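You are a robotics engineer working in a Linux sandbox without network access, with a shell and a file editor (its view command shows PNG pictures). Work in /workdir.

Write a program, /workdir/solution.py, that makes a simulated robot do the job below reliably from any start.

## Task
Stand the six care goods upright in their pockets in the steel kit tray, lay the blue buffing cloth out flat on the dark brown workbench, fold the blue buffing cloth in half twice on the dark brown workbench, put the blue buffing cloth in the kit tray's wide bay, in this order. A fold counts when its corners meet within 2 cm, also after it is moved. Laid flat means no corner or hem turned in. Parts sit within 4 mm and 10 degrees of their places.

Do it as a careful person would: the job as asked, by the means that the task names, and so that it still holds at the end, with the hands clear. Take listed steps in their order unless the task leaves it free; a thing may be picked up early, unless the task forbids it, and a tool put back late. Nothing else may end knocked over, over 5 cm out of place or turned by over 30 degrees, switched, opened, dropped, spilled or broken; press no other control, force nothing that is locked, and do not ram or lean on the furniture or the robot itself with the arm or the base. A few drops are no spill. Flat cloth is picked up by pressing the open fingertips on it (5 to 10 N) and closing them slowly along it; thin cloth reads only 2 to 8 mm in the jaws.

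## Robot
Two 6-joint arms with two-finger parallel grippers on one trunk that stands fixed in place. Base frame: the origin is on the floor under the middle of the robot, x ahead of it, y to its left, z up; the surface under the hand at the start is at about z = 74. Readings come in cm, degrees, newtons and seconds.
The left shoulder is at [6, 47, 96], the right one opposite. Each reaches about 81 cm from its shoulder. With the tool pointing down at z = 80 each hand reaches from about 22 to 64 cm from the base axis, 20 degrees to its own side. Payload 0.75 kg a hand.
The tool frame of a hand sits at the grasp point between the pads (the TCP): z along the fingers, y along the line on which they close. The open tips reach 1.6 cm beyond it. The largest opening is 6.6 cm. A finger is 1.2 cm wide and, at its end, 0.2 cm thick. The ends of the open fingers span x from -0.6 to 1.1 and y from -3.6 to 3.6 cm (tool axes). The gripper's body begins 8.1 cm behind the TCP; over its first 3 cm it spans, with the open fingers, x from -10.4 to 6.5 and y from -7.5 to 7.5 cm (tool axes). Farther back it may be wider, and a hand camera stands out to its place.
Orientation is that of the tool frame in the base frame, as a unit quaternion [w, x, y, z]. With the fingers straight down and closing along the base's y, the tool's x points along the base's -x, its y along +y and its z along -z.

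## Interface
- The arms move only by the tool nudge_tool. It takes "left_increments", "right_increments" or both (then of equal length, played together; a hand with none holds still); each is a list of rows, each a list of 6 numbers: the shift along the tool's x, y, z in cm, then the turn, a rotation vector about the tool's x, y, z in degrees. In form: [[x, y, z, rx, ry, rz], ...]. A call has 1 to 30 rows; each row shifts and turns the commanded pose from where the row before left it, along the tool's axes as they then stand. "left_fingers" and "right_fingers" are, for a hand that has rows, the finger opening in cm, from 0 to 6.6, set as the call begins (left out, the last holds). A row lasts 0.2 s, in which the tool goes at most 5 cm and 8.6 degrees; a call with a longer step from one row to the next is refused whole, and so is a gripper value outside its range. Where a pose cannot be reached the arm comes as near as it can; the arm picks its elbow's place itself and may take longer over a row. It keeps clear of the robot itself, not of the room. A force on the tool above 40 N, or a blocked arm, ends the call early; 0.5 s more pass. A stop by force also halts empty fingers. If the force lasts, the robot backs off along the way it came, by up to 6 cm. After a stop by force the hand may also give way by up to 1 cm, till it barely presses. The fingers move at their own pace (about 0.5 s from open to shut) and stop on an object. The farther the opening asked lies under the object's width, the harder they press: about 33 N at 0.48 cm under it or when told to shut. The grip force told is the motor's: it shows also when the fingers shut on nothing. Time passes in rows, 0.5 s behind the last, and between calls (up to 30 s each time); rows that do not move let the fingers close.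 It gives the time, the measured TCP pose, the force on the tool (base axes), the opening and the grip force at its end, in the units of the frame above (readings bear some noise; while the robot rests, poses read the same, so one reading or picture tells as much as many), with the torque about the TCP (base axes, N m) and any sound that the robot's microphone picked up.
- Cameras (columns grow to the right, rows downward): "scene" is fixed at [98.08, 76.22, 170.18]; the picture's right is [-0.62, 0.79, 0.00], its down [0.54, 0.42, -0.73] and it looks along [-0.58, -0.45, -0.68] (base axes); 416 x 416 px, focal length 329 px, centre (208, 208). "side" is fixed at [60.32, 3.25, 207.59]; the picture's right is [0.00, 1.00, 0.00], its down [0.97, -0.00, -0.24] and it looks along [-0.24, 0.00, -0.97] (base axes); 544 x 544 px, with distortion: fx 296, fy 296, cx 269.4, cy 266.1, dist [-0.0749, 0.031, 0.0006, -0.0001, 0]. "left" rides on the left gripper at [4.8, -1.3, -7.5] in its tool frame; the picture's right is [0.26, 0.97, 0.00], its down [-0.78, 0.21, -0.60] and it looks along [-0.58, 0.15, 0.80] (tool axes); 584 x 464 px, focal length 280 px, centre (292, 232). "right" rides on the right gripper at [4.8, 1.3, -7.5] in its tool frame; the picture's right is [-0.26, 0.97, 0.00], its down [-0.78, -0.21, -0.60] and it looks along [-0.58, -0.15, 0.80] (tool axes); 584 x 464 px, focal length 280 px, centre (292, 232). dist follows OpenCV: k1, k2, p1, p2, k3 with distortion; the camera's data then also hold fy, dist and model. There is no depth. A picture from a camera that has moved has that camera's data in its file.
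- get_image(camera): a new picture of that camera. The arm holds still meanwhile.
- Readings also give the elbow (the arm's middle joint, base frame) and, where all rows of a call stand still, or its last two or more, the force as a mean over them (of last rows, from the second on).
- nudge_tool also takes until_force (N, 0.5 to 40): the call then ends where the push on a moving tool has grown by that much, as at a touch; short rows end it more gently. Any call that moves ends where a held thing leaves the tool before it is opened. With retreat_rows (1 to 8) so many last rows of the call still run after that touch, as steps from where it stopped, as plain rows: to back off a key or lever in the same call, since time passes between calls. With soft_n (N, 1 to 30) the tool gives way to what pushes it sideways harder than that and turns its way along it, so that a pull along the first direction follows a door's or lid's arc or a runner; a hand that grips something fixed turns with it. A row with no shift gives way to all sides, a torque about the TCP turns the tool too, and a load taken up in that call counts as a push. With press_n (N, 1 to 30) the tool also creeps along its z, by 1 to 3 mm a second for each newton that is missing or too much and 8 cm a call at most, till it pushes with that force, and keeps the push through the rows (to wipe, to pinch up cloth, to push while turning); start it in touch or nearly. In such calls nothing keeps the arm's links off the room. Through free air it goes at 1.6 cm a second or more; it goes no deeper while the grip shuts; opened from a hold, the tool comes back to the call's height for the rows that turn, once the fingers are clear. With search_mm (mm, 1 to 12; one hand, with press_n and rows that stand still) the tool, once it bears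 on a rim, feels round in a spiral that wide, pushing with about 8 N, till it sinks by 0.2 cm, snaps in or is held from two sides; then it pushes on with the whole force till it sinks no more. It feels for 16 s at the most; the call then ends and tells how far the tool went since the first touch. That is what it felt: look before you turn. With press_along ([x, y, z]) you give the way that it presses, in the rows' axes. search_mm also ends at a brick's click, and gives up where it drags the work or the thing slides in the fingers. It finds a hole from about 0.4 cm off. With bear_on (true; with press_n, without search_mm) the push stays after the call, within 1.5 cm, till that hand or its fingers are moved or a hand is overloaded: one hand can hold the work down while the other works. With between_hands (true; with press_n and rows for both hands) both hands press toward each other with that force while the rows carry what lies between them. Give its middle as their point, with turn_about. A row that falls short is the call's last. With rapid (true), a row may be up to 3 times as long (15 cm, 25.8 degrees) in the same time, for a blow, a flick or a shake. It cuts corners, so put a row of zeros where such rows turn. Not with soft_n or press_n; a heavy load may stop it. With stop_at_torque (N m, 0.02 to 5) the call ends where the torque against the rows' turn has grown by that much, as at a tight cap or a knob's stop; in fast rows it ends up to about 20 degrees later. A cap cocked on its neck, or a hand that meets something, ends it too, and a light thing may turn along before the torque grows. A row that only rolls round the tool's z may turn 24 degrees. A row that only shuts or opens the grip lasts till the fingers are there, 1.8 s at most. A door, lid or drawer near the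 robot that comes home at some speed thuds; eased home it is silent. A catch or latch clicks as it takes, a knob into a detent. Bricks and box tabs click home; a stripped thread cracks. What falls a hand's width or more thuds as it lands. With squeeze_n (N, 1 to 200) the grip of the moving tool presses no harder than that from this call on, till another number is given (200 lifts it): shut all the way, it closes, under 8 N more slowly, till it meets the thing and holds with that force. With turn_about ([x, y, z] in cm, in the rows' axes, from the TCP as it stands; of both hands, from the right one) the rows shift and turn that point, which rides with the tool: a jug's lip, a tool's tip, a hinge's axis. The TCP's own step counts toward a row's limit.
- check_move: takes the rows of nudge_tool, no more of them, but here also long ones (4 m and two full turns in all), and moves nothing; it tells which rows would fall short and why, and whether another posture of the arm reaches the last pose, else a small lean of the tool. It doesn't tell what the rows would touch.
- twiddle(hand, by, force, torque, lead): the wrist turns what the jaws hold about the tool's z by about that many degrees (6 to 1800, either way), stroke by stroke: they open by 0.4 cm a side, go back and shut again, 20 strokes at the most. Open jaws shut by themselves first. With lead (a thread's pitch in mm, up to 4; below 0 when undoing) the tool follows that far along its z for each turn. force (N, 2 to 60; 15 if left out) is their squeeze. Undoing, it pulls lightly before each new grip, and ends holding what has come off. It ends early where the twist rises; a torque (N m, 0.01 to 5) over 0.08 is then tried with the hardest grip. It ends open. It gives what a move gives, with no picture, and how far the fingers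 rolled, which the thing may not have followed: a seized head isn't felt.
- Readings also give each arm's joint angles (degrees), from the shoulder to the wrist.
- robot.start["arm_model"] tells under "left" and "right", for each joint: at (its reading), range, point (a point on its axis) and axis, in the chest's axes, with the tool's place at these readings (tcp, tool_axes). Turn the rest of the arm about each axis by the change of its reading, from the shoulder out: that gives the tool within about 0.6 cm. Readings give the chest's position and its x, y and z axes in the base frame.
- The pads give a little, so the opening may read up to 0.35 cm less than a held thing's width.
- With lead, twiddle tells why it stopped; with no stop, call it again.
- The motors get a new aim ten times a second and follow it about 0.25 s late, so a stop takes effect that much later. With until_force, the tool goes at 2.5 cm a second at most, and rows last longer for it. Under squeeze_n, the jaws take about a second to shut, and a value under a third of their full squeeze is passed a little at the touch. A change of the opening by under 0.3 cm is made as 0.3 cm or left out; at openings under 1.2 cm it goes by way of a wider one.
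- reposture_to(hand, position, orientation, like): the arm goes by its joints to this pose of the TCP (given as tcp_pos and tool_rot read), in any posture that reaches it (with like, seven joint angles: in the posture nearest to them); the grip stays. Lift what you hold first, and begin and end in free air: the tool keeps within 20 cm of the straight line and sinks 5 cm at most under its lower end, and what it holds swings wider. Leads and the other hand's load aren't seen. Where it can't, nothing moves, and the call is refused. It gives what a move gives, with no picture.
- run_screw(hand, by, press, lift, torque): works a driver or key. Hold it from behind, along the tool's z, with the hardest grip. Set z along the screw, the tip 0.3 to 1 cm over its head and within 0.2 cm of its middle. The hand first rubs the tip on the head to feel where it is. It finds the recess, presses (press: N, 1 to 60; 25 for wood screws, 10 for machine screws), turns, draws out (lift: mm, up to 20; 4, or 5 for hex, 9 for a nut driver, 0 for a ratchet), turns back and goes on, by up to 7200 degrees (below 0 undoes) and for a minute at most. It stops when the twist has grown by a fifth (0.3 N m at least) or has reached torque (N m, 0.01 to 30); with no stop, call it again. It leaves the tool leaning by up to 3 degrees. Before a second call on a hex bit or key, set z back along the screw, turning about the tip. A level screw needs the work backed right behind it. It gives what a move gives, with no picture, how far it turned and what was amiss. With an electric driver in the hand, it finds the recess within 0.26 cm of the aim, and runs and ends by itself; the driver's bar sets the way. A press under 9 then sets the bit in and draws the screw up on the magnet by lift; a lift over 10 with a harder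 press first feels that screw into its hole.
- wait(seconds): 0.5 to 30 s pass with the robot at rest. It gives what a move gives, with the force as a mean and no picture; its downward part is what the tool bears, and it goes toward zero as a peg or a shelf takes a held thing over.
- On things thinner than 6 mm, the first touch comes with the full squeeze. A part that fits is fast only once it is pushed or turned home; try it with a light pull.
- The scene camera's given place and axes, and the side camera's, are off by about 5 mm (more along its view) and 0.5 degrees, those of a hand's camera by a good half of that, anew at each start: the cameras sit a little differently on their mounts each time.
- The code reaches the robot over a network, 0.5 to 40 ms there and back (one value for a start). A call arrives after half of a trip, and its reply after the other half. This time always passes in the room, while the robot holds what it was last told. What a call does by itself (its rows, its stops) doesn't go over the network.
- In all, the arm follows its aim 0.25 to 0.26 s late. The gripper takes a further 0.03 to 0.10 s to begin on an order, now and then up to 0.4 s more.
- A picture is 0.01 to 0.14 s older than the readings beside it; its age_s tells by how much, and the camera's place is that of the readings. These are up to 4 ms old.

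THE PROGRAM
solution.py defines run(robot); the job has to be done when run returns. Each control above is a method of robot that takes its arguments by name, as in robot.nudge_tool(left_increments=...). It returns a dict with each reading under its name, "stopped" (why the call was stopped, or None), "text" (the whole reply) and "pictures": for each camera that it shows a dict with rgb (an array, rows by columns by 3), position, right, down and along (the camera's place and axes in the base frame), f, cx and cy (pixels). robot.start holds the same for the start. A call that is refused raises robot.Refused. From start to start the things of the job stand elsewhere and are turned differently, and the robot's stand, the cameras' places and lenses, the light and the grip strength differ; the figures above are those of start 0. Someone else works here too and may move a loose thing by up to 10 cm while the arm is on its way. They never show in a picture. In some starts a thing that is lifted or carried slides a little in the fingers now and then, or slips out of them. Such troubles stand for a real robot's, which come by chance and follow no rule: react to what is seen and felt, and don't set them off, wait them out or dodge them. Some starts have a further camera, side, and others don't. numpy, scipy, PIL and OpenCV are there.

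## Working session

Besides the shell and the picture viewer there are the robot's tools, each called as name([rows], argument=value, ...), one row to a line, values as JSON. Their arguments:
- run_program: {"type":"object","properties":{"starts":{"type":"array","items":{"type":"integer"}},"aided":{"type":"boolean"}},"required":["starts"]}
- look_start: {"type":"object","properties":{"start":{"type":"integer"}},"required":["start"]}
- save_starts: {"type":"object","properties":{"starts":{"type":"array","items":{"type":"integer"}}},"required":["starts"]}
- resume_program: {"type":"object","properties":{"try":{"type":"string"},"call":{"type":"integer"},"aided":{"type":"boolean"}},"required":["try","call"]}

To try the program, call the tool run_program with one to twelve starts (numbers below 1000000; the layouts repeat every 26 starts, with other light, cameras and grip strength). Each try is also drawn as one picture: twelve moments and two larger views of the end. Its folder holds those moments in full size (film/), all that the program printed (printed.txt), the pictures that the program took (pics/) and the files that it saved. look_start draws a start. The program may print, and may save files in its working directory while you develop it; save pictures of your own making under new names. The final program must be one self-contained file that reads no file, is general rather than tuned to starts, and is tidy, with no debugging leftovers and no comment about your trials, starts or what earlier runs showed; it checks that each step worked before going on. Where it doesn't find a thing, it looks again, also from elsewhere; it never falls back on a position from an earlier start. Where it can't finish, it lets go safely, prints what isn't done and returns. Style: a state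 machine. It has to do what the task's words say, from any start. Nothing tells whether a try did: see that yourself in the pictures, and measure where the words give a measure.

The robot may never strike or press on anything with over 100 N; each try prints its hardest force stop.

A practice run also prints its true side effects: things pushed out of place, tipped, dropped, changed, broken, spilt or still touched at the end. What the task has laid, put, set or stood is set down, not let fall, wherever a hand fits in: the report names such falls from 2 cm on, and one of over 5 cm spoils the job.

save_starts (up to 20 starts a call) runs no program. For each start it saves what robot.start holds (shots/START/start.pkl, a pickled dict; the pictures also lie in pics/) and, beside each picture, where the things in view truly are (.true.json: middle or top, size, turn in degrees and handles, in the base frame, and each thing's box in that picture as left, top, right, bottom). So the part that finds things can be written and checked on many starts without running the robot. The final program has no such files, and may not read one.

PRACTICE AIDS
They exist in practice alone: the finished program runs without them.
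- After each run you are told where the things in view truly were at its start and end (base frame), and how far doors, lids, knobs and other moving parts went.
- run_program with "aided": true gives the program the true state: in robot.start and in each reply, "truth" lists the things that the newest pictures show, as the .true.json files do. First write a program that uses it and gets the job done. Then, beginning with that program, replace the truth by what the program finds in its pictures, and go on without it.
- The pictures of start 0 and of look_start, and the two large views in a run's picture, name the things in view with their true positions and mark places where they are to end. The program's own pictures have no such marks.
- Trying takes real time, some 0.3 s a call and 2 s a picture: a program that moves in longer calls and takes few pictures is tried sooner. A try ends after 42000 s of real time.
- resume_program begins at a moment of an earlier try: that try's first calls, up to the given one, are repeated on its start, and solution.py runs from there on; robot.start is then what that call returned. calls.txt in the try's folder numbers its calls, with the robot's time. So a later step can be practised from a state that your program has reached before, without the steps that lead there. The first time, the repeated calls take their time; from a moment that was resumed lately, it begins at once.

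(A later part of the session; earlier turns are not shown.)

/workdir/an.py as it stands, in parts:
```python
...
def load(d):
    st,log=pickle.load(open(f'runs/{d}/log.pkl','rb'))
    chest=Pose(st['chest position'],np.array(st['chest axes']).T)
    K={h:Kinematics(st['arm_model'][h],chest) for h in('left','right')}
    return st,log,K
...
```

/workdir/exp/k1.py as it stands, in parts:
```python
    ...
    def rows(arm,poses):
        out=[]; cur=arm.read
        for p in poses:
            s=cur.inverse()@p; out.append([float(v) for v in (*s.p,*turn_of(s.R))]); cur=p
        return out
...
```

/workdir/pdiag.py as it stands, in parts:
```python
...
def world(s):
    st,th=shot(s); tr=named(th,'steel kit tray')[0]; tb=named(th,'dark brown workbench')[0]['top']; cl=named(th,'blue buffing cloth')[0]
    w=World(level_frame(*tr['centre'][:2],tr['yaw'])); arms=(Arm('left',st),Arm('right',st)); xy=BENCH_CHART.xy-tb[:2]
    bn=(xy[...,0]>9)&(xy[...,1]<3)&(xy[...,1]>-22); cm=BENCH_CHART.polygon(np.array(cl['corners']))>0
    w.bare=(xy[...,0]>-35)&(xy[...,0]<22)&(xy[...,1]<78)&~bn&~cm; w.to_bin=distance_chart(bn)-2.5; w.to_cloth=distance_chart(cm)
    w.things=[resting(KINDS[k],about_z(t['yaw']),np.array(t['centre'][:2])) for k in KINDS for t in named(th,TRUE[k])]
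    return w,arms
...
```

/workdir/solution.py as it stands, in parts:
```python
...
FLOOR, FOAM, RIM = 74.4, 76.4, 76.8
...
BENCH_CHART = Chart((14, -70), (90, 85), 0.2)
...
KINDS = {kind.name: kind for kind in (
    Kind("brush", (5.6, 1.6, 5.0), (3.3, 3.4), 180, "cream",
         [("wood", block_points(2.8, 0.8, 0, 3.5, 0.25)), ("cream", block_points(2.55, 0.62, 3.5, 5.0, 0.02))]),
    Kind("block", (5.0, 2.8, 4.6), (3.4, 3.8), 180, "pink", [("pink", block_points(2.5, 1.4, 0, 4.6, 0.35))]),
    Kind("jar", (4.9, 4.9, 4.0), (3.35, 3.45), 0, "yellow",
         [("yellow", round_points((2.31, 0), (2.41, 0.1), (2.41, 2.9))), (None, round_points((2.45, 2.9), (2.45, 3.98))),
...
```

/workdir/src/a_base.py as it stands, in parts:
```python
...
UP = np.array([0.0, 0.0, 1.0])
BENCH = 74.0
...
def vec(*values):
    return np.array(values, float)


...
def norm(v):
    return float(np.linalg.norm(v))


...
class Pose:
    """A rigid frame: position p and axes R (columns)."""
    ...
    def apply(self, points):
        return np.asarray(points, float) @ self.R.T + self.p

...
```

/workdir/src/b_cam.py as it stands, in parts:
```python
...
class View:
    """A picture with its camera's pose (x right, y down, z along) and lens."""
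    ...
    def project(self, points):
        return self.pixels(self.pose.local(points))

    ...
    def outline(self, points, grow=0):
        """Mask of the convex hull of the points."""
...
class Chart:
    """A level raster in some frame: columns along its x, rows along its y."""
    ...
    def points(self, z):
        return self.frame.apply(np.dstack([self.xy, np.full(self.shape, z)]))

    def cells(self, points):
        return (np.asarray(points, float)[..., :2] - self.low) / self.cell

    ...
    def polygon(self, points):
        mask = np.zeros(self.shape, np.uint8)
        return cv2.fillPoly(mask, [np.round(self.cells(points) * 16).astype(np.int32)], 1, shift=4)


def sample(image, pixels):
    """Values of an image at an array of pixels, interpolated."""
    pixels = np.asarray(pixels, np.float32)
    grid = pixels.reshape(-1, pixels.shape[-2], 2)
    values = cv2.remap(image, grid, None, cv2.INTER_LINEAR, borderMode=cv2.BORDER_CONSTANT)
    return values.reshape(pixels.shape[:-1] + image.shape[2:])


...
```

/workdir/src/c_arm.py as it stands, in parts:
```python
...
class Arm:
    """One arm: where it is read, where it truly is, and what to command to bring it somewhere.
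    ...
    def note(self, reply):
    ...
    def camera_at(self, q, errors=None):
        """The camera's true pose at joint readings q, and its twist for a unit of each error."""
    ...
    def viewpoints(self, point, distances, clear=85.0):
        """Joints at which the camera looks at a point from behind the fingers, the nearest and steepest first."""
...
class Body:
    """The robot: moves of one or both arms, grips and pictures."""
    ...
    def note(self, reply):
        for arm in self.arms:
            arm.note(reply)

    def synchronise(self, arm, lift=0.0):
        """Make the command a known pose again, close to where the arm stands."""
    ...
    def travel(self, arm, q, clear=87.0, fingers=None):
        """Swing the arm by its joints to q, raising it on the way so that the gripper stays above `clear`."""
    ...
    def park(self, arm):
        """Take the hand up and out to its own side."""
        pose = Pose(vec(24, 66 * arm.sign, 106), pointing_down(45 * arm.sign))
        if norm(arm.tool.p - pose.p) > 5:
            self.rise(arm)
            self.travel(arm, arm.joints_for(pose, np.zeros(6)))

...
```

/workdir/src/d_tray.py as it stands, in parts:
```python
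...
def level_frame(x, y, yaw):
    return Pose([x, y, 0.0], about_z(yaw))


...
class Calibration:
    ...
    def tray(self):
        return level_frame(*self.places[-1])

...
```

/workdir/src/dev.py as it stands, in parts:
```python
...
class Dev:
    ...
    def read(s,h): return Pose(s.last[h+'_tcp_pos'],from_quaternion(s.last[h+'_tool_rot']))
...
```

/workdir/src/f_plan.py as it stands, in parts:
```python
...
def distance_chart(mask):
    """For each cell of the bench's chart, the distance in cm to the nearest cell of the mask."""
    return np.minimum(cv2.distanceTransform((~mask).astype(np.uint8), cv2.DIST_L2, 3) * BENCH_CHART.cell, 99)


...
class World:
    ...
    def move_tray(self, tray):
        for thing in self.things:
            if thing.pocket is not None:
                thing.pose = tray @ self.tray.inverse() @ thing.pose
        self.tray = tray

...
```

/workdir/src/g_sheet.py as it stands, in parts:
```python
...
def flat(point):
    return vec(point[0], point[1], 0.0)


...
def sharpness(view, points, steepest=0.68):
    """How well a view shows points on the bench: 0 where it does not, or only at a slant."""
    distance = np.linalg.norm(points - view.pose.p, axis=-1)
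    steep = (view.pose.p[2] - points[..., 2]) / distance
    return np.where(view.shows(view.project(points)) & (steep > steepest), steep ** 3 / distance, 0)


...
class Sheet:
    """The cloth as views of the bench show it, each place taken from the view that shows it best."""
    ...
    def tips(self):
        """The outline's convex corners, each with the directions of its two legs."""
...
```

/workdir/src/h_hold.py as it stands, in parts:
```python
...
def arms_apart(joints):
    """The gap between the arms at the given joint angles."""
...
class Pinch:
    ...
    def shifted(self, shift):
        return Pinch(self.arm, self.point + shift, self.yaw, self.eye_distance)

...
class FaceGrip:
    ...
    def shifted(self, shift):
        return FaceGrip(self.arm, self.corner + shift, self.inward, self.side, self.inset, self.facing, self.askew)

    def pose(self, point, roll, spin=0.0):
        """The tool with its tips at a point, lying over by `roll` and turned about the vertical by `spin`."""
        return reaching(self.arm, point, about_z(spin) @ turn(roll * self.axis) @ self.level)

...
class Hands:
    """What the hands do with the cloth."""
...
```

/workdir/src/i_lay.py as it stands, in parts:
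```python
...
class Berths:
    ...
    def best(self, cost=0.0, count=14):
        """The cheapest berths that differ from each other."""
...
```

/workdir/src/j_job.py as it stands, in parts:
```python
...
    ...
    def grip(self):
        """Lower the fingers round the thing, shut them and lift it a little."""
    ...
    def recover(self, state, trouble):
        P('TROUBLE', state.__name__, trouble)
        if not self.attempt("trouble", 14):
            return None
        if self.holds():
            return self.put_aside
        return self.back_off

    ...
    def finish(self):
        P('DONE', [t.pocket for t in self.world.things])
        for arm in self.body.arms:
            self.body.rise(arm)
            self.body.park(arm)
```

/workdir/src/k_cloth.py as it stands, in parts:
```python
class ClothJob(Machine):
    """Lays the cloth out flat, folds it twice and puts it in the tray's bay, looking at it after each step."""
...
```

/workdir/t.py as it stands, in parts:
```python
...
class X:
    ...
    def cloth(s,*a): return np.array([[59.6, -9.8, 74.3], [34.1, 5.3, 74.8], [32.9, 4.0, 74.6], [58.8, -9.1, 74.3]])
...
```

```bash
                return None
            return self.chart_bench
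        self.world.chart_room(views, self.sheet.mask > 0)
        return self.decide

    def inspect(self):
        self.survey(self.expected)
        return self.chart_bench if self.sheet.outline is None else self.decide

    def lies_as(self, size, under, beyond, gap):
        """Whether the cloth fills a rectangle of about that size, with each corner there."""
        sheet = self.sheet
        seen = sheet.rectangle()[1]
        gaps = [sheet.corner(far, left)[1] for far in (-1, 1) for left in (-1, 1)]
        P('  shape', seen, 'fill %.3f' % (sheet.area / seen.prod()), np.round(gaps, 1))
        return (seen > size - under).all() and (seen < size + beyond).all() and max(gaps) < gap and sheet.area > 0.9 * seen.prod()

    def decide(self):
        """Go on from the last step whose result the bench shows."""
        self.expected = CLOTH_POINTS[::8, ::8][self.sheet.depth[::8, ::8] > -1]
        CLOTH('decide')
        SHOW(self)
        if self.lies_as(vec(WIDTH, LENGTH), 1.2, 2.0, 0.9):
            self.done = ["flat"]
            return self.fold_once
        if self.done[-1:] == ["first fold"] and self.lies_as(vec(WIDTH / 2, LENGTH), 1.3, 2.0, 1.8):
            return self.fold_again
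        if self.done[-1:] == ["second fold"] and self.lies_as(vec(WIDTH / 2, LENGTH / 2), 1.5, 2.2, 2.5):
            return self.stow
        folded_twice, self.done = len(self.done) > 2, []
        return self.pull if folded_twice else self.spread

    def expect(self, lay, depth, length):
        self.expected = lay.frame.apply(box_points(*[np.arange(-size / 2, size / 2, 2.0) for size in (depth, length)], (0,)))

    # laying it flat

    def take(self, carry, marks, radius):
        """Pinch the cloth with each hand in turn, after a close look at it round a mark. Returns the carry as it is held."""
        pinches = {}
        order = sorted(zip(carry.pinches, marks), key=lambda pair: norm(pair[0].arm.tool.p - pair[0].point))
        self.body.park(self.body.other(order[0][0].arm))
        for pinch, mark in order:
            pinches[pinch.arm] = pinch.shifted(self.hands.sight(self.sheet, pinch, mark, radius))
            self.hands.pinch(pinches[pinch.arm])
        return Carry([pinches[arm] for arm in carry.arms])

    def spread(self):
        """Take the cloth by a long hem if one shows, else by its far ends; stretch it and lay it down trailing."""
        if not self.attempt("spread", 16):
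            return None
        world, sheet, hands = self.world, self.sheet, self.hands
        hems = long_hems(sheet, self.open_side) if sheet.area > 0.36 * LENGTH * WIDTH else []
        options = [(ends, True) for doubt, *ends in hems[:3] if doubt < 6.5] + [(far_ends(sheet), False)]
        P('SPREAD area %.0f' % sheet.area, [(round(d, 1), a[:2].round(), b[:2].round()) for d, a, b in hems[:4]])
        self.open_side = np.zeros(3)
        plan = next(filter(None, (plan_spreading(world, self.arms, sheet, *option) for option in options)), None)
        if plan is None:
            return self.pull
        P(' plan', plan.ends[0][:2], plan.ends[1][:2], [(p.point[:2], round(p.yaw), p.lean) for p in plan.carry.pinches], 'lay', plan.lay.frame.p[:2], round(heading(plan.lay.frame.R[:, 0])), plan.lay.way, 'hang', plan.lay.hang, 'cost %.1f' % plan.lay.cost)
        carry = self.take(plan.carry, plan.ends, 6.0)
        self.expect(plan.lay, plan.lay.hang + 2, plan.most + 3)
        hands.carry(carry, plan.lay.lifting(carry, plan.least))
        span = hands.stretch(carry, 1.2 if plan.most - plan.least < 10 else 2.2, plan.most)
        hands.carry(carry, [carry.station + vec(0, 0, 0, 0, span - carry.station[4])])
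        self.body.wait(1.0)
        CLOTH('hang')
        hands.carry(carry, plan.lay.lowering(carry, span, 1.6), 2.0)
        hands.let_go(carry, 4.5)
        return self.inspect

    def pull(self):
        """Take the cloth at one end and draw it out long on the open bench."""
        if not self.attempt("pull", 6):
            return None
        sheet, hands = self.sheet, self.hands
        middle = sheet.outline.mean(0)
        places = sorted(far_ends(sheet) + [tip.place for tip in sheet.tips()],
                        key=lambda place: -norm(place - middle) - (place - middle) @ (self.open_side + self.open_end))
        self.open_side = self.open_end = np.zeros(3)
        plan = plan_pulling(self.world, self.arms, sheet, places + [middle])
        if plan is None:
            raise Trouble("neither hand reaches the cloth")
        P('PULL', plan.ends, plan.carry.arms[0].side, plan.lay.frame.p[:2], plan.lay.way)
        carry = self.take(plan.carry, plan.ends, 6.0)
        self.expect(plan.lay, 40, 24)
        hands.carry(carry, high_lifting(carry, plan.lay))
        hands.carry(carry, plan.lay.lowering(carry, 0), 2.0)
        hands.let_go(carry, 4.5)
        return self.inspect

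    # folding it and putting it away

    def fold_once(self):
        """Lift the cloth by the middles of its short hems, so that its halves hang together, and lay it down as a strip."""
        if not self.attempt("first fold", 8):
            return None
        plan = plan_first_fold(self.world, self.arms, self.sheet)
        if plan is None:
            return self.spread
        middles, carry, lay = plan
        P('FOLD1', [(p.point[:2], round(p.yaw), p.lean) for p in carry.pinches], 'lay', lay.frame.p[:2], round(heading(lay.frame.R[:, 0])), lay.way, 'cost %.1f' % lay.cost)
        carry = self.take(carry, middles, 17.0)
        span = carry.station[4]
        self.expect(lay, WIDTH / 2 + 3, LENGTH + 3)
        self.hands.carry(carry, lay.lifting(carry, span))
        self.body.wait(1.0)
        CLOTH('hang')
        self.hands.carry(carry, lay.lowering(carry, span), 2.0)
        self.hands.let_go(carry, 3.0)
        self.done.append("first fold")
        self.open_side = -lay.way * lay.frame.R[:, 0]
        return self.inspect

    def grip_faces(self, grip, thickness):
        """Take a folded cloth by its faces, and check by the fingers' opening that no layer is left out."""
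        self.body.park(self.body.other(grip.arm))
        grip = grip.shifted(self.hands.sight(self.sheet, grip.stroke, grip.corner, 6.0))
        self.hands.take_by_faces(grip, 1)
        if not self.hands.holding(grip.arm, thickness):
            self.body.follow({grip.arm: grip.arm.line([grip.sliding_in()[-1]], 1.0, 3)}, grip.GAPE, free=False)
            self.body.move(grip.arm, [grip.lower_tip(-2.2, 1.2), grip.lying_over()[0]], 1.0, free=False)
            raise Trouble("the fingers do not hold all the layers")
        return grip

    def fold_again(self):
        """Take the strip's right end by its faces and turn it over onto the left end."""
        if not self.attempt("second fold", 12):
            return None
        body, sheet, arm = self.body, self.sheet, self.right
        frame = sheet.rectangle()[0]
        far = np.sign(frame.R[:, 0] @ self.open_side)
        side, corners = far * frame.R[:, 0], [sheet.corner(far, left)[0] for left in (-1, 1)]
        grip = plan_second_fold(self.world, arm, corners, side)
        if grip is None:
            self.done = []
            return self.spread
        P('FOLD2', corners[0][:2], corners[1][:2], grip.facing, grip.askew, grip.stroke.lean)
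        body.park(self.left)
        for q in itertools.islice(arm.viewpoints(corners[1], (20, 24, 28), 81), 1):
            body.travel(arm, q, 86, OPEN)
            shift = sheet.offset(body.look(arm), corners[1], 6.0)
            if shift is None:
                raise Trouble("the cloth does not lie as it was seen")
            corners[1] = corners[1] + shift
        grip = self.grip_faces(grip, 0.195)
        poses = folding_over(grip, corners[1])
        body.move(arm, poses, 2.0, free=False)
        CLOTH('down', grip)
        body.follow({arm: arm.line([poses[-1].shifted(0.5 * UP)], 1.0, 2)}, 2.0, free=False)
        self.hands.taken_at.clear()
        body.move(arm, leaving(grip, poses[-1], grip.inward), 1.5, free=False)
        CLOTH('free', grip)
        self.done.append("second fold")
        self.open_end = grip.inward
        self.expected = self.expected[(self.expected - frame.p) @ grip.inward > -2]
        return self.inspect

    def stow(self):
        """Take the folded cloth by its faces near its open corner and lay it in the bay."""
        if not self.attempt("stow", 10):
            return None
        body, sheet, world, arm = self.body, self.sheet, self.world, self.left
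        self.job.locate_tray()
        frame, size = sheet.rectangle()
        far, left = np.sign(frame.R[:, 0] @ self.open_side), np.sign(frame.R[:, 1] @ self.open_end)
        plan = plan_stowing_cloth(world, arm, sheet.corner(far, left)[0], -left * frame.R[:, 1], far * frame.R[:, 0], size, 5.2)
        if plan is None:
            self.done = []
            return self.pull
        P('STOW', plan[0].corner[:2], plan[0].facing, plan[0].askew, plan[0].stroke.lean, 'way', plan[1], size)
        grip = self.grip_faces(plan[0], 0.345)
        carrying, laying, withdrawing = stowing(world, grip, size, plan[1])
        body.move(arm, carrying, 2.5, free=False)
        body.wait(1.0)
        CLOTH('hang')
        body.move(arm, laying, 2.0, free=False)
        CLOTH('down')
        body.follow({arm: arm.line([laying[-1].shifted(0.5 * UP)], 1.0, 2)}, 2.0, free=False)
        self.hands.taken_at.clear()
        body.move(arm, withdrawing, 1.5, free=False)
        self.done.append("bay")
        return self.check_bay

    def check_bay(self):
        self.job.locate_tray()
        CLOTH('FINAL')
        return None

    def recover(self, state, trouble):
        P('TROUBLE', state.__name__, trouble)
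        return self.back_off if self.attempt("trouble", 20) else None

    def back_off(self):
        self.hands.put_back()
        return self.inspect


def run(robot):
    job = Job(robot)
    job.run(job.wake)
    cloth = ClothJob(job)
    cloth.run(cloth.chart_bench)
    job.finish()
EOF
python3 - <<'EOF'
p='src/j_job.py'; s=open(p).read()
s=s.replace('''class Job:
    """The state machine. Each state is a method that returns the next one."""

    def __init__(self, robot):
        self.body = Body(robot)
        self.left, self.right = self.body.arms
        self.calibration = self.world = self.grain = self.blank = None
        self.transfer = self.held = None
        self.attempts = collections.Counter()

    def run(self):
        state = self.wake
        while state:''','''class Machine:
    """A state machine. Each state is a method that returns the next one; after trouble, `recover` names it."""

    def __init__(self):
        self.attempts = collections.Counter()

    def run(self, state):
        while state:''')
s=s.replace('''        return self.attempts[what] <= limit

''','''        return self.attempts[what] <= limit


class Job(Machine):
    """Gets to know the bench and the arms, and stands the goods in their pockets."""

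    def __init__(self, robot):
        super().__init__()
        self.body = Body(robot)
        self.left, self.right = self.body.arms
        self.calibration = self.world = self.grain = self.blank = None
        self.transfer = self.held = None

''')
s=s.replace("return self.finish if done or not","return None if done or not")
s=s.replace('''

def run(robot):
    Job(robot).run()
''','')
open(p,'w').write(s)
p='src/f_plan.py'; s=open(p).read()
s=s.replace('''        self.to_bin = self.to_cloth = distance_chart(self.bare)
''','''        self.to_bin = self.to_cloth = self.to_any = self.room = distance_chart(self.bare)
''')
s=s.replace('''    def surface(self):''','''    def chart_room(self, views, cloth):
        """Note the open bench on which the cloth may be laid, and how far each place is from what stands there."""
        bare = np.any([bench_grain(view)[1] > 0 for view in views], axis=0)
        self.bare = self.bare | bare
        points = BENCH_CHART.points(BENCH)
        tray = (np.abs(self.tray.local(points)[..., :2]) < TRAY_HALF).all(2)
        free = ndimage.binary_fill_holes(cv2.morphologyEx((bare | cloth).astype(np.uint8), cv2.MORPH_CLOSE, np.ones((15, 15)))) & ~tray
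        rags = np.any([(sample(view.likeness("yellow"), view.project(points)) > 0.5) & view.shows(view.project(points)) for view in views], 0)
        rags = ndimage.binary_opening(rags & ~bare & ~ndimage.binary_dilation(tray, iterations=40), iterations=3)
        self.to_cloth = distance_chart(rags)
        standing = [np.linalg.norm(points - thing.middle, axis=2) < 5 for thing in self.things if thing.pocket is None]
        standing = np.any([tray, rags, self.to_bin < 0, points[..., 0] < PLATE_FRONT, *standing], 0)
        self.to_any, self.room = distance_chart(standing), distance_chart(standing | ~free)

    def surface(self):''')
open(p,'w').write(s)
p='src/d_tray.py'; s=open(p).read()
s=s.replace("STRIP, STRIP_EDGE = -9.637, -6.126","STRIP, STRIP_EDGE, BAY = -9.637, -6.126, 3.5")
open(p,'w').write(s)
EOF
```

```text
(no output)
```

```bash
cd /workdir && cat > src/dev3.py <<'EOF'


import pickle, time
LOG=[]; OUT=open('out.txt','w'); T0=time.time(); WHY=collections.Counter()
np.set_printoptions(linewidth=200,suppress=True,precision=2,legacy='1.25')
class Spy:
    def __init__(s,r): s.r=r; s.start=r.start; s.Refused=r.Refused; s.clock=r.start.get('clock',0); s.truth=r.start.get('truth'); s.n=0; s.last=r.start; s.aided='truth' in r.start; SPY.append(s)
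    def __getattr__(s,name):
        def call(**k):
            try: r=getattr(s.r,name)(**k)
            except s.Refused as e: P('REFUSED',name,str(e)[:200]); s.n+=1; raise
            s.n+=1; s.clock=r.get('clock',s.clock); s.truth=r.get('truth',s.truth); s.aided|='truth' in r
            if 'clock' in r: s.last=r
            extra={k:v for k,v in r.items() if k not in ('text','pictures','truth','stopped','clock','chest position','chest axes') and not k.startswith(('left_','right_')) and 'joints allow' not in k}
            if extra and name!='get_image': P('EXTRA',name,str(extra)[:400])
            if r.get('stopped'): P('STOPPED',name,r['stopped'])
            return r
        return call
SPY=[]; JOBS=[]; GAUGE=[np.zeros(3)]
def P(*a): print('[%d %.0fs]'%(SPY[0].n,SPY[0].clock),*a,file=OUT,flush=True)
def true(name): return [t for t in (SPY[0].truth or []) if name in t['name']]
def CLOTH(tag,grip=None):
    if not SPY[0].aided: return
    cams=JOBS[0].body.fixed_cameras
    for cam in cams:
        SPY[0].get_image(camera=cam)
        if true('blue'): break
    else: return P('TRUE',tag,'not seen')
    t=true('blue')[0]; tr=true('steel kit tray')
    if tr: GAUGE[0]=flat(JOBS[0].world.tray.p-tr[0]['centre'])
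    c=np.array(t['own_corners'])+GAUGE[0]; d=np.sort(spatial.distance.pdist(c)); h=np.sort(spatial.distance.pdist(c[:,:2]))
    if grip is None: P('TRUE',tag,'open',t['lies_open'],'top',t['top_z'],(c-BENCH*UP).round(1).tolist(),'gaps',d.round(1),'level %.1f'%h[-1])
    else: P('TRUE',tag,'in',((c-grip.hem)@grip.inward).round(1),'side',((c-grip.hem)@grip.side).round(1),'z',(c[:,2]-BENCH).round(1),'top',t['top_z'],'max %.1f'%d[-1])
VIEWS=[]
_add=Sheet.add
def add(s,v):
    if not s.sharpness.any(): VIEWS.clear()
    VIEWS.append(v); _add(s,v)
Sheet.add=add
def SHOW(job):
    sheet=job.sheet; im=np.zeros(BENCH_CHART.shape+(3,),np.uint8); best=np.zeros(BENCH_CHART.shape)
    for v in VIEWS:
        s=sharpness(v,CLOTH_POINTS); b=s>best; im[b]=sample(v.rgb,v.project(CLOTH_POINTS))[b]; best[b]=s[b]
    im=(255*(im/255.)**0.7).astype(np.uint8)
    for t in sheet.tips(): cv2.circle(im,tuple(np.round(BENCH_CHART.cells(t.place)).astype(int).tolist()),4,(255,0,0),1)
    im=cv2.getRectSubPix(im,(260,300),tuple(map(float,BENCH_CHART.cells(sheet.outline.mean(0))))).transpose(1,0,2)[::-1,::-1]
    cv2.imwrite('sheet_%04d.jpg'%SPY[0].n,np.ascontiguousarray(im[:,:,::-1])); P('  views',len(VIEWS))
_look=Body.look
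def look(self,arm):
    v=_look(self,arm); v.n=SPY[0].n
    LOG.append(dict(n=SPY[0].n,side=arm.side,q=arm.q.copy(),pose=(v.pose.p,v.pose.R),mount=(arm.mount.p,arm.mount.R),opening=arm.opening,truth=SPY[0].truth,errors=arm.errors.copy(),tint=v.bench_tint))
    return v
Body.look=look
def dump(**k): pickle.dump(dict(log=LOG,start={a:b for a,b in SPY[0].start.items() if a!='pictures'},**k),open('log.pkl','wb'))
def bare_view(v):
    for k in ('smooth','shade','tint','tint_bounds','rgb'): v.__dict__.pop(k,None)
    v.likenesses={}; return v
class Saver(pickle.Pickler):
    def persistent_id(s,o):
        if isinstance(o,type) and globals().get(o.__name__) is o and o.__module__==Pose.__module__: return ('cls',o.__name__)
        if isinstance(o,Spy): return ('robot',)
        if isinstance(o,Kind): return ('kind',o.name)
        if isinstance(o,np.ndarray) and o.shape[:2]==(464,584) and o.dtype==np.float32: return ('none',)
class Loader(pickle.Unpickler):
    def persistent_load(s,p): return None if p[0]=='none' else globals()[p[1]] if p[0]=='cls' else SPY[0] if p[0]=='robot' else KINDS[p[1]]
def mark(r): return [r['clock']]+list(r['left_tcp_pos'])+list(r['right_tcp_pos'])
def keep(job,state):
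    import gzip
    with gzip.open('ck_%d.pkz'%SPY[0].n,'wb',1) as f:
        pickle.dump(dict(n=SPY[0].n,mark=mark(SPY[0].last),state=state),f); Saver(f).dump(job)
    P('KEPT',state)
def opener(f):
    import gzip
    return gzip.open(f,'rb') if f.endswith('z') else open(f,'rb')
def revive():
    import glob
    m=np.array(mark(SPY[0].start)); best=[]
    for f in glob.glob('/workdir/runs/*/ck_*.pk?'):
        h=pickle.load(opener(f)); d=np.abs(np.array(h['mark'])-m); best.append((d[0]*0.05+d[1:].sum(),f))
    d,f=min(best,key=lambda b:(round(b[0],2),[-ord(c) for c in b[1]]))
    with opener(f) as fh: h=pickle.load(fh); job=Loader(fh).load()
    SPY[0].n=h['n']; P('REVIVED',f,'%.2f'%d,h['state']); job.body.note(SPY[0].start)
    if d>1.0:
        for arm in job.body.arms: job.body.synchronise(arm)
    return job,h['state']
KEEP={'chart_bench','fold_once','fold_again','stow','spread'}
def drive(job,state):
    while state:
        if state.__name__ in KEEP: keep(job,state.__name__)
        WHY.clear(); t=time.time()
        try: state=state()
        except Trouble as trouble: state=job.recover(state,trouble)
        if WHY: P('  why',dict(WHY))
Machine.run=drive
def variant():
    L=open('/workdir/variants.txt').read().strip().split('\n'); open('/workdir/variants.txt','w').write('\n'.join(L[1:]+L[:1])); P('VARIANT',L[0]); return eval('dict(%s)'%L[0])
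def main(robot):
    if 'arm_model' in robot.start:
        job=Job(robot); JOBS.append(job); job.run(job.wake); state='finish'
    else:
        job,state=revive(); JOBS.append(job)
    if isinstance(job,Job):
        job=ClothJob(job); state='chart_bench'
    job.run(getattr(job,state)); job.job.finish(); P('END',job.done,dict(job.attempts))
def run(robot):
    robot=Spy(robot)
    try: main(robot)
    except Exception:
        import traceback; P(traceback.format_exc()); print('EXC')
    P('real',time.time()-T0)
    dump()
EOF
cat > sim.py <<'EOF'
# offline run of the cloth states: exact arms, drawn pictures, scripted cloth
import sys,os,json,glob,traceback,types
args=sys.argv[1:]; os.makedirs('/tmp/sim%d'%os.getpid(),exist_ok=True); os.chdir('/tmp/sim%d'%os.getpid())
for _f in sorted(glob.glob('/workdir/src/[a-z]_*.py'))+['/workdir/src/dev3.py']: exec(compile(open(_f).read(),_f,'exec'))
class Fake: start={}; Refused=KeyError
Spy(Fake()); KEEP.clear(); VERBOSE='-v' in args; LINES=[]
def P(*a):
    t=' '.join(map(str,a))
    if VERBOSE or t.startswith(('FOLD','STOW',' plan','PULL','TROUBLE','  why','END')): print(t[:230])
SHOW=lambda j:None
def truth(n):
    th={}
    for f in glob.glob('/workdir/shots/%d/pics/*.true.json'%n):
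        for t in json.load(open(f))['things']: th[t['name']]=t
    return th
TEX=Chart((0,-120),(110,90),0.2); S=types.SimpleNamespace()
def rect(frame,a,b): return frame.apply(np.array([(-a,-b,0),(a,-b,0),(a,b,0),(-a,b,0)])/2)
def paint():
    im=np.full(TEX.shape+(3,),(150,150,135),np.uint8); T=Pose(S.table,np.eye(3))
    for poly,col in ((rect(T,72,158),(59,55,54)),(rect(T.shifted(vec(25,-9.2,0)),36,27.5),(170,100,60)),(rect(T.shifted(vec(-3,-38,0)),15,15),(150,135,50)),(rect(S.tray,26.8,24.6),(170,170,170)),(S.cloth,(55,85,130))):
        im[TEX.polygon(poly)>0]=col
    S.im=im
def picture(self,cam):
    a=self.left if cam=='left' else self.right; pose=a.camera_at(a.q)[0]; SPY[0].n+=1
    pic=dict(rgb=np.zeros((464,584,3),np.uint8),position=pose.p,right=pose.R[:,0],down=pose.R[:,1],along=pose.R[:,2],f=280,cx=292,cy=232)
    pts=vec(25,-20,BENCH+0.2)+np.array([(0,0,0),(1,0,0),(1,1,0),(0,1,0)])*5; K=np.array([[280,0,291.5],[0,280,231.5],[0,0,1]])
    H=K@pose.R.T@np.column_stack([vec(0.2,0,0),vec(0,0.2,0),vec(*TEX.low,BENCH+0.2)-pose.p])
    pic['rgb']=cv2.warpPerspective(S.im,H,(584,464)); return View(pic)
def send(self,rows,fingers=None,**o):
    SPY[0].n+=1; SPY[0].clock+=0.5+0.2*max(map(len,rows.values()))
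    for a,r in rows.items():
        assert all(norm(x[:3])<=5 and norm(x[3:])<=8.6 for x in r),('row too long',max(norm(x[:3]) for x in r),max(norm(x[3:]) for x in r))
        a.q=a.goal.copy()
        if fingers is not None: a.opening=max(fingers,0.37)
    g=arms_apart({a:a.q for a in self.arms})
    if g<1: print('ARMS MEET %.1f'%g)
Body.send=send; Body.picture=picture; Body.wait=lambda s,t:None; Arm.learn_give=lambda s,m:None; Job.locate_tray=lambda s:(s.body.park(s.right),s.body.travel(s.left,next(s.left.viewpoints(s.world.tray.apply([0,0,FOAM]),(28,33,38),87))))
_expect=ClothJob.expect
def expect(s,lay,*a): S.lay=lay; _expect(s,lay,*a)
ClothJob.expect=expect
_let=Hands.let_go
def let_go(s,carry,o):
    _let(s,carry,o); l=S.lay; w=l.way
    if l.hang==28: S.cloth=rect(l.frame,WIDTH,LENGTH)
    elif l.hang==14.5: S.cloth=rect(l.frame,WIDTH/2,LENGTH)
    elif l.hang==22: S.cloth=l.frame.apply(np.array([(11.7,24.2,0),(-11.7,6.55,0),(-6.6,0,0),(-11.7,-6.55,0),(11.7,-24.2,0)])*vec(w,1,1))
    else: S.cloth=l.frame.apply(np.array([(18,0,0),(0,9,0),(-20,0,0),(0,-9,0)])*vec(w,1,1))
    paint()
Hands.let_go=let_go
Hands.stretch=lambda s,c,step,most:most-3
_fa=ClothJob.fold_again
def fold_again(s):
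    r=_fa(s)
    if s.done[-1:]==['second fold']: S.cloth=rect(S.lay.frame@Pose((0,LENGTH/4,0),np.eye(3)),WIDTH/2,LENGTH/2); paint()
    return r
ClothJob.fold_again=fold_again
TABLES={(55,-35.5):(4,6,7,10,11,13,14,16,17,22,25),(60,-30.5):(0,1,2,20),(60,-20.5):(9,),(60,-10.5):(3,8,12,15,18,19,21,23),(65,-10.5):(5,),(50,-40.5):(24,)}
for n in [int(a) for a in args if a!='-v']:
    th=truth(n); t=th['steel kit tray']; S.tray=level_frame(*t['centre'][:2],t['yaw']); S.table=next(vec(*k,BENCH) for k,v in TABLES.items() if n in v)
    S.cloth=np.array(th['blue buffing cloth']['corners']); m=S.cloth.mean(0); S.cloth=m+(S.cloth-m)*1.1; paint()
    with open('/workdir/runs/014_start1/ck_277.pkl','rb') as fh: pickle.load(fh); job=Loader(fh).load()
    w=job.world; w.move_tray(S.tray); pts=BENCH_CHART.points(BENCH); col=sample(S.im,TEX.cells(pts))
    w.bare=col[...,0]==59; w.to_bin=distance_chart((col[...,0]==170)&(col[...,1]==100))-2.5; w.to_cloth=distance_chart(col[...,2]==130)
    print('== layout',n,'tray',S.tray.p[:2],round(t['yaw']),'table',S.table[:2]); SPY[0].n=SPY[0].clock=0; t0=time.time()
    c=ClothJob(job)
    try: c.run(c.chart_bench); print('END',c.done,dict(c.attempts),'calls',SPY[0].n,'sim %.0f'%SPY[0].clock,'cpu %.0f'%(time.time()-t0))
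    except Exception: print(traceback.format_exc()[-900:])
EOF
ls shots | tr '\n' ' '; python3 sim.py 1 -v
```

```text
0 1 10 11 12 13 14 15 16 17 18 19 2 20 21 22 23 24 25 26 27 28 29 3 30 31 32 33 34 35 36 37 38 39 4 5 6 7 8 9 == layout 1 tray [37.1 32. ] -91 table [ 60.  -30.5]
  shape [14.93 22.26] fill 0.696 [0.1 0.9 2.1 0.2]
SPREAD area 231 []
 plan [38.   3.6] [ 58.  -13.8] [(array([40.25,  1.35]), 229, 0.0), (array([ 55.5 , -11.55]), 49, 14.0)] lay [40.  -8.5] 0 -1 hang 22.0 cost 0.2
  offset [-0.02  0.01] misfit 0.2 cloth 24
  pressed right lean 14.0 [-0.4 -0.3 -0.9] F -0.1
  pinched right 0.37
  offset [ 0.01 -0.03] misfit 0.2 cloth 23
  pressed left lean 0.0 [-0.2  0.3 -0.8] F 0.0
  pinched left 0.37
  shape [23.2 47.6] fill 0.630 [0.  0.  7.8 7.7]
SPREAD area 696 [(2.9, array([29., 15.]), array([ 52., -15.])), (2.9, array([ 29., -32.]), array([52., -2.])), (6.7, array([29., 15.]), array([52., -2.])), (6.9, array([ 29., -32.]), array([ 52., -15.]))]
 plan [28.8 15.4] [ 28.8 -32.2] [(array([29.3 , 12.15]), 0, 0.0), (array([ 29.3 , -28.95]), 0, 0.0)] lay [40.  -8.5] 0 -1 hang 22.0 cost 0.2
  offset [0.01 0.03] misfit 0.1 cloth 21
  pressed right lean 0.0 [-0.2 -0.1 -0.2] F -0.1
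  pinched right 0.37
  offset [ 0.   -0.02] misfit 0.1 cloth 21
  pressed left lean 0.0 [-0.2  0.3 -0.4] F 0.0
  pinched left 0.37
  why {'room right 3': 80}
  shape [23.2 47.6] fill 0.630 [0.  0.  7.8 7.7]
SPREAD area 696 [(2.9, array([29., 15.]), array([ 52., -15.])), (2.9, array([ 29., -32.]), array([52., -2.])), (6.7, array([29., 15.]), array([52., -2.])), (6.9, array([ 29., -32.]), array([ 52., -15.]))]
 plan [28.8 15.4] [ 28.8 -32.2] [(array([29.3 , 12.15]), 0, 0.0), (array([ 29.3 , -28.95]), 0, 0.0)] lay [40.  -8.5] 0 -1 hang 22.0 cost 0.2
  offset [0.01 0.03] misfit 0.1 cloth 21
  pressed right lean 0.0 [-0.2 -0.1 -0.2] F -0.1
  pinched right 0.37
  offset [ 0.   -0.02] misfit 0.1 cloth 21
  pressed left lean 0.0 [-0.2  0.3 -0.4] F 0.0
  pinched left 0.37
  why {'room right 3': 80}
  shape [23.2 47.6] fill 0.630 [0.  0.  7.8 7.7]
SPREAD area 696 [(2.9, array([29., 15.]), array([ 52., -15.])), (2.9, array([ 29., -32.]), array([52., -2.])), (6.7, array([29., 15.]), array([52., -2.])), (6.9, array([ 29., -32.]), array([ 52., -15.]))]
 plan [28.8 15.4] [ 28.8 -32.2] [(array([29.3 , 12.15]), 0, 0.0), (array([ 29.3 , -28.95]), 0, 0.0)] lay [40.  -8.5] 0 -1 hang 22.0 cost 0.2
  offset [0.01 0.03] misfit 0.1 cloth 21
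  pressed right lean 0.0 [-0.2 -0.1 -0.2] F -0.1
  pinched right 0.37
  offset [ 0.   -0.02] misfit 0.1 cloth 21
  pressed left lean 0.0 [-0.2  0.3 -0.4] F 0.0
  pinched left 0.37
  why {'room right 3': 80}
  shape [23.2 47.6] fill 0.630 [0.  0.  7.8 7.7]
SPREAD area 696 [(2.9, array([29., 15.]), array([ 52., -15.])), (2.9, array([ 29., -32.]), array([52., -2.])), (6.7, array([29., 15.]), array([52., -2.])), (6.9, array([ 29., -32.]), array([ 52., -15.]))]
 plan [28.8 15.4] [ 28.8 -32.2] [(array([29.3 , 12.15]), 0, 0.0), (array([ 29.3 , -28.95]), 0, 0.0)] lay [40.  -8.5] 0 -1 hang 22.0 cost 0.2
  offset [0.01 0.03] misfit 0.1 cloth 21
  pressed right lean 0.0 [-0.2 -0.1 -0.2] F -0.1
  pinched right 0.37
  offset [ 0.   -0.02] misfit 0.1 cloth 21
  pressed left lean 0.0 [-0.2  0.3 -0.4] F 0.0
  pinched left 0.37
  why {'room right 3': 80}
  shape [23.2 47.6] fill 0.630 [0.  0.  7.8 7.7]
SPREAD area 696 [(2.9, array([29., 15.]), array([ 52., -15.])), (2.9, array([ 29., -32.]), array([52., -2.])), (6.7, array([29., 15.]), array([52., -2.])), (6.9, array([ 29., -32.]), array([ 52., -15.]))]
 plan [28.8 15.4] [ 28.8 -32.2] [(array([29.3 , 12.15]), 0, 0.0), (array([ 29.3 , -28.95]), 0, 0.0)] lay [40.  -8.5] 0 -1 hang 22.0 cost 0.2
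  offset [0.01 0.03] misfit 0.1 cloth 21
  pressed right lean 0.0 [-0.2 -0.1 -0.2] F -0.1
  pinched right 0.37
  offset [ 0.   -0.02] misfit 0.1 cloth 21
  pressed left lean 0.0 [-0.2  0.3 -0.4] F 0.0
  pinched left 0.37
  why {'room right 3': 80}
  shape [23.2 47.6] fill 0.630 [0.  0.  7.8 7.7]
SPREAD area 696 [(2.9, array([29., 15.]), array([ 52., -15.])), (2.9, array([ 29., -32.]), array([52., -2.])), (6.7, array([29., 15.]), array([52., -2.])), (6.9, array([ 29., -32.]), array([ 52., -15.]))]
 plan [28.8 15.4] [ 28.8 -32.2] [(array([29.3 , 12.15]), 0, 0.0), (array([ 29.3 , -28.95]), 0, 0.0)] lay [40.  -8.5] 0 -1 hang 22.0 cost 0.2
  offset [0.01 0.03] misfit 0.1 cloth 21
  pressed right lean 0.0 [-0.2 -0.1 -0.2] F -0.1
  pinched right 0.37
  offset [ 0.   -0.02] misfit 0.1 cloth 21
  pressed left lean 0.0 [-0.2  0.3 -0.4] F 0.0
  pinched left 0.37
  why {'room right 3': 80}
  shape [23.2 47.6] fill 0.630 [0.  0.  7.8 7.7]
SPREAD area 696 [(2.9, array([29., 15.]), array([ 52., -15.])), (2.9, array([ 29., -32.]), array([52., -2.])), (6.7, array([29., 15.]), array([52., -2.])), (6.9, array([ 29., -32.]), array([ 52., -15.]))]
 plan [28.8 15.4] [ 28.8 -32.2] [(array([29.3 , 12.15]), 0, 0.0), (array([ 29.3 , -28.95]), 0, 0.0)] lay [40.  -8.5] 0 -1 hang 22.0 cost 0.2
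  offset [0.01 0.03] misfit 0.1 cloth 21
  pressed right lean 0.0 [-0.2 -0.1 -0.2] F -0.1
  pinched right 0.37
  offset [ 0.   -0.02] misfit 0.1 cloth 21
  pressed left lean 0.0 [-0.2  0.3 -0.4] F 0.0
  pinched left 0.37
  why {'room right 3': 80}
  shape [23.2 47.6] fill 0.630 [0.  0.  7.8 7.7]
SPREAD area 696 [(2.9, array([29., 15.]), array([ 52., -15.])), (2.9, array([ 29., -32.]), array([52., -2.])), (6.7, array([29., 15.]), array([52., -2.])), (6.9, array([ 29., -32.]), array([ 52., -15.]))]
 plan [28.8 15.4] [ 28.8 -32.2] [(array([29.3 , 12.15]), 0, 0.0), (array([ 29.3 , -28.95]), 0, 0.0)] lay [40.  -8.5] 0 -1 hang 22.0 cost 0.2
  offset [0.01 0.03] misfit 0.1 cloth 21
  pressed right lean 0.0 [-0.2 -0.1 -0.2] F -0.1
  pinched right 0.37
  offset [ 0.   -0.02] misfit 0.1 cloth 21
  pressed left lean 0.0 [-0.2  0.3 -0.4] F 0.0
  pinched left 0.37
  why {'room right 3': 80}
  shape [23.2 47.6] fill 0.630 [0.  0.  7.8 7.7]
SPREAD area 696 [(2.9, array([29., 15.]), array([ 52., -15.])), (2.9, array([ 29., -32.]), array([52., -2.])), (6.7, array([29., 15.]), array([52., -2.])), (6.9, array([ 29., -32.]), array([ 52., -15.]))]
 plan [28.8 15.4] [ 28.8 -32.2] [(array([29.3 , 12.15]), 0, 0.0), (array([ 29.3 , -28.95]), 0, 0.0)] lay [40.  -8.5] 0 -1 hang 22.0 cost 0.2
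  offset [0.01 0.03] misfit 0.1 cloth 21
  pressed right lean 0.0 [-0.2 -0.1 -0.2] F -0.1
  pinched right 0.37
  offset [ 0.   -0.02] misfit 0.1 cloth 21
  pressed left lean 0.0 [-0.2  0.3 -0.4] F 0.0
  pinched left 0.37
  why {'room right 3': 80}
  shape [23.2 47.6] fill 0.630 [0.  0.  7.8 7.7]
SPREAD area 696 [(2.9, array([29., 15.]), array([ 52., -15.])), (2.9, array([ 29., -32.]), array([52., -2.])), (6.7, array([29., 15.]), array([52., -2.])), (6.9, array([ 29., -32.]), array([ 52., -15.]))]
 plan [28.8 15.4] [ 28.8 -32.2] [(array([29.3 , 12.15]), 0, 0.0), (array([ 29.3 , -28.95]), 0, 0.0)] lay [40.  -8.5] 0 -1 hang 22.0 cost 0.2
  offset [0.01 0.03] misfit 0.1 cloth 21
  pressed right lean 0.0 [-0.2 -0.1 -0.2] F -0.1
  pinched right 0.37
  offset [ 0.   -0.02] misfit 0.1 cloth 21
  pressed left lean 0.0 [-0.2  0.3 -0.4] F 0.0
  pinched left 0.37
  why {'room right 3': 80}
  shape [23.2 47.6] fill 0.630 [0.  0.  7.8 7.7]
SPREAD area 696 [(2.9, array([29., 15.]), array([ 52., -15.])), (2.9, array([ 29., -32.]), array([52., -2.])), (6.7, array([29., 15.]), array([52., -2.])), (6.9, array([ 29., -32.]), array([ 52., -15.]))]
 plan [28.8 15.4] [ 28.8 -32.2] [(array([29.3 , 12.15]), 0, 0.0), (array([ 29.3 , -28.95]), 0, 0.0)] lay [40.  -8.5] 0 -1 hang 22.0 cost 0.2
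  offset [0.01 0.03] misfit 0.1 cloth 21
  pressed right lean 0.0 [-0.2 -0.1 -0.2] F -0.1
  pinched right 0.37
  offset [ 0.   -0.02] misfit 0.1 cloth 21
  pressed left lean 0.0 [-0.2  0.3 -0.4] F 0.0
  pinched left 0.37
  why {'room right 3': 80}
  shape [23.2 47.6] fill 0.630 [0.  0.  7.8 7.7]
SPREAD area 696 [(2.9, array([29., 15.]), array([ 52., -15.])), (2.9, array([ 29., -32.]), array([52., -2.])), (6.7, array([29., 15.]), array([52., -2.])), (6.9, array([ 29., -32.]), array([ 52., -15.]))]
 plan [28.8 15.4] [ 28.8 -32.2] [(array([29.3 , 12.15]), 0, 0.0), (array([ 29.3 , -28.95]), 0, 0.0)] lay [40.  -8.5] 0 -1 hang 22.0 cost 0.2
  offset [0.01 0.03] misfit 0.1 cloth 21
  pressed right lean 0.0 [-0.2 -0.1 -0.2] F -0.1
  pinched right 0.37
  offset [ 0.   -0.02] misfit 0.1 cloth 21
  pressed left lean 0.0 [-0.2  0.3 -0.4] F 0.0
  pinched left 0.37
  why {'room right 3': 80}
  shape [23.2 47.6] fill 0.630 [0.  0.  7.8 7.7]
SPREAD area 696 [(2.9, array([29., 15.]), array([ 52., -15.])), (2.9, array([ 29., -32.]), array([52., -2.])), (6.7, array([29., 15.]), array([52., -2.])), (6.9, array([ 29., -32.]), array([ 52., -15.]))]
 plan [28.8 15.4] [ 28.8 -32.2] [(array([29.3 , 12.15]), 0, 0.0), (array([ 29.3 , -28.95]), 0, 0.0)] lay [40.  -8.5] 0 -1 hang 22.0 cost 0.2
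  offset [0.01 0.03] misfit 0.1 cloth 21
  pressed right lean 0.0 [-0.2 -0.1 -0.2] F -0.1
  pinched right 0.37
  offset [ 0.   -0.02] misfit 0.1 cloth 21
  pressed left lean 0.0 [-0.2  0.3 -0.4] F 0.0
  pinched left 0.37
  why {'room right 3': 80}
  shape [23.2 47.6] fill 0.630 [0.  0.  7.8 7.7]
SPREAD area 696 [(2.9, array([29., 15.]), array([ 52., -15.])), (2.9, array([ 29., -32.]), array([52., -2.])), (6.7, array([29., 15.]), array([52., -2.])), (6.9, array([ 29., -32.]), array([ 52., -15.]))]
 plan [28.8 15.4] [ 28.8 -32.2] [(array([29.3 , 12.15]), 0, 0.0), (array([ 29.3 , -28.95]), 0, 0.0)] lay [40.  -8.5] 0 -1 hang 22.0 cost 0.2
  offset [0.01 0.03] misfit 0.1 cloth 21
  pressed right lean 0.0 [-0.2 -0.1 -0.2] F -0.1
  pinched right 0.37
  offset [ 0.   -0.02] misfit 0.1 cloth 21
  pressed left lean 0.0 [-0.2  0.3 -0.4] F 0.0
  pinched left 0.37
  why {'room right 3': 80}
  shape [23.2 47.6] fill 0.630 [0.  0.  7.8 7.7]
SPREAD area 696 [(2.9, array([29., 15.]), array([ 52., -15.])), (2.9, array([ 29., -32.]), array([52., -2.])), (6.7, array([29., 15.]), array([52., -2.])), (6.9, array([ 29., -32.]), array([ 52., -15.]))]
 plan [28.8 15.4] [ 28.8 -32.2] [(array([29.3 , 12.15]), 0, 0.0), (array([ 29.3 , -28.95]), 0, 0.0)] lay [40.  -8.5] 0 -1 hang 22.0 cost 0.2
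  offset [0.01 0.03] misfit 0.1 cloth 21
  pressed right lean 0.0 [-0.2 -0.1 -0.2] F -0.1
  pinched right 0.37
  offset [ 0.   -0.02] misfit 0.1 cloth 21
  pressed left lean 0.0 [-0.2  0.3 -0.4] F 0.0
  pinched left 0.37
  why {'room right 3': 80}
  shape [23.2 47.6] fill 0.630 [0.  0.  7.8 7.7]
END [] {'spread': 17} calls 481 sim 836 cpu 164
```

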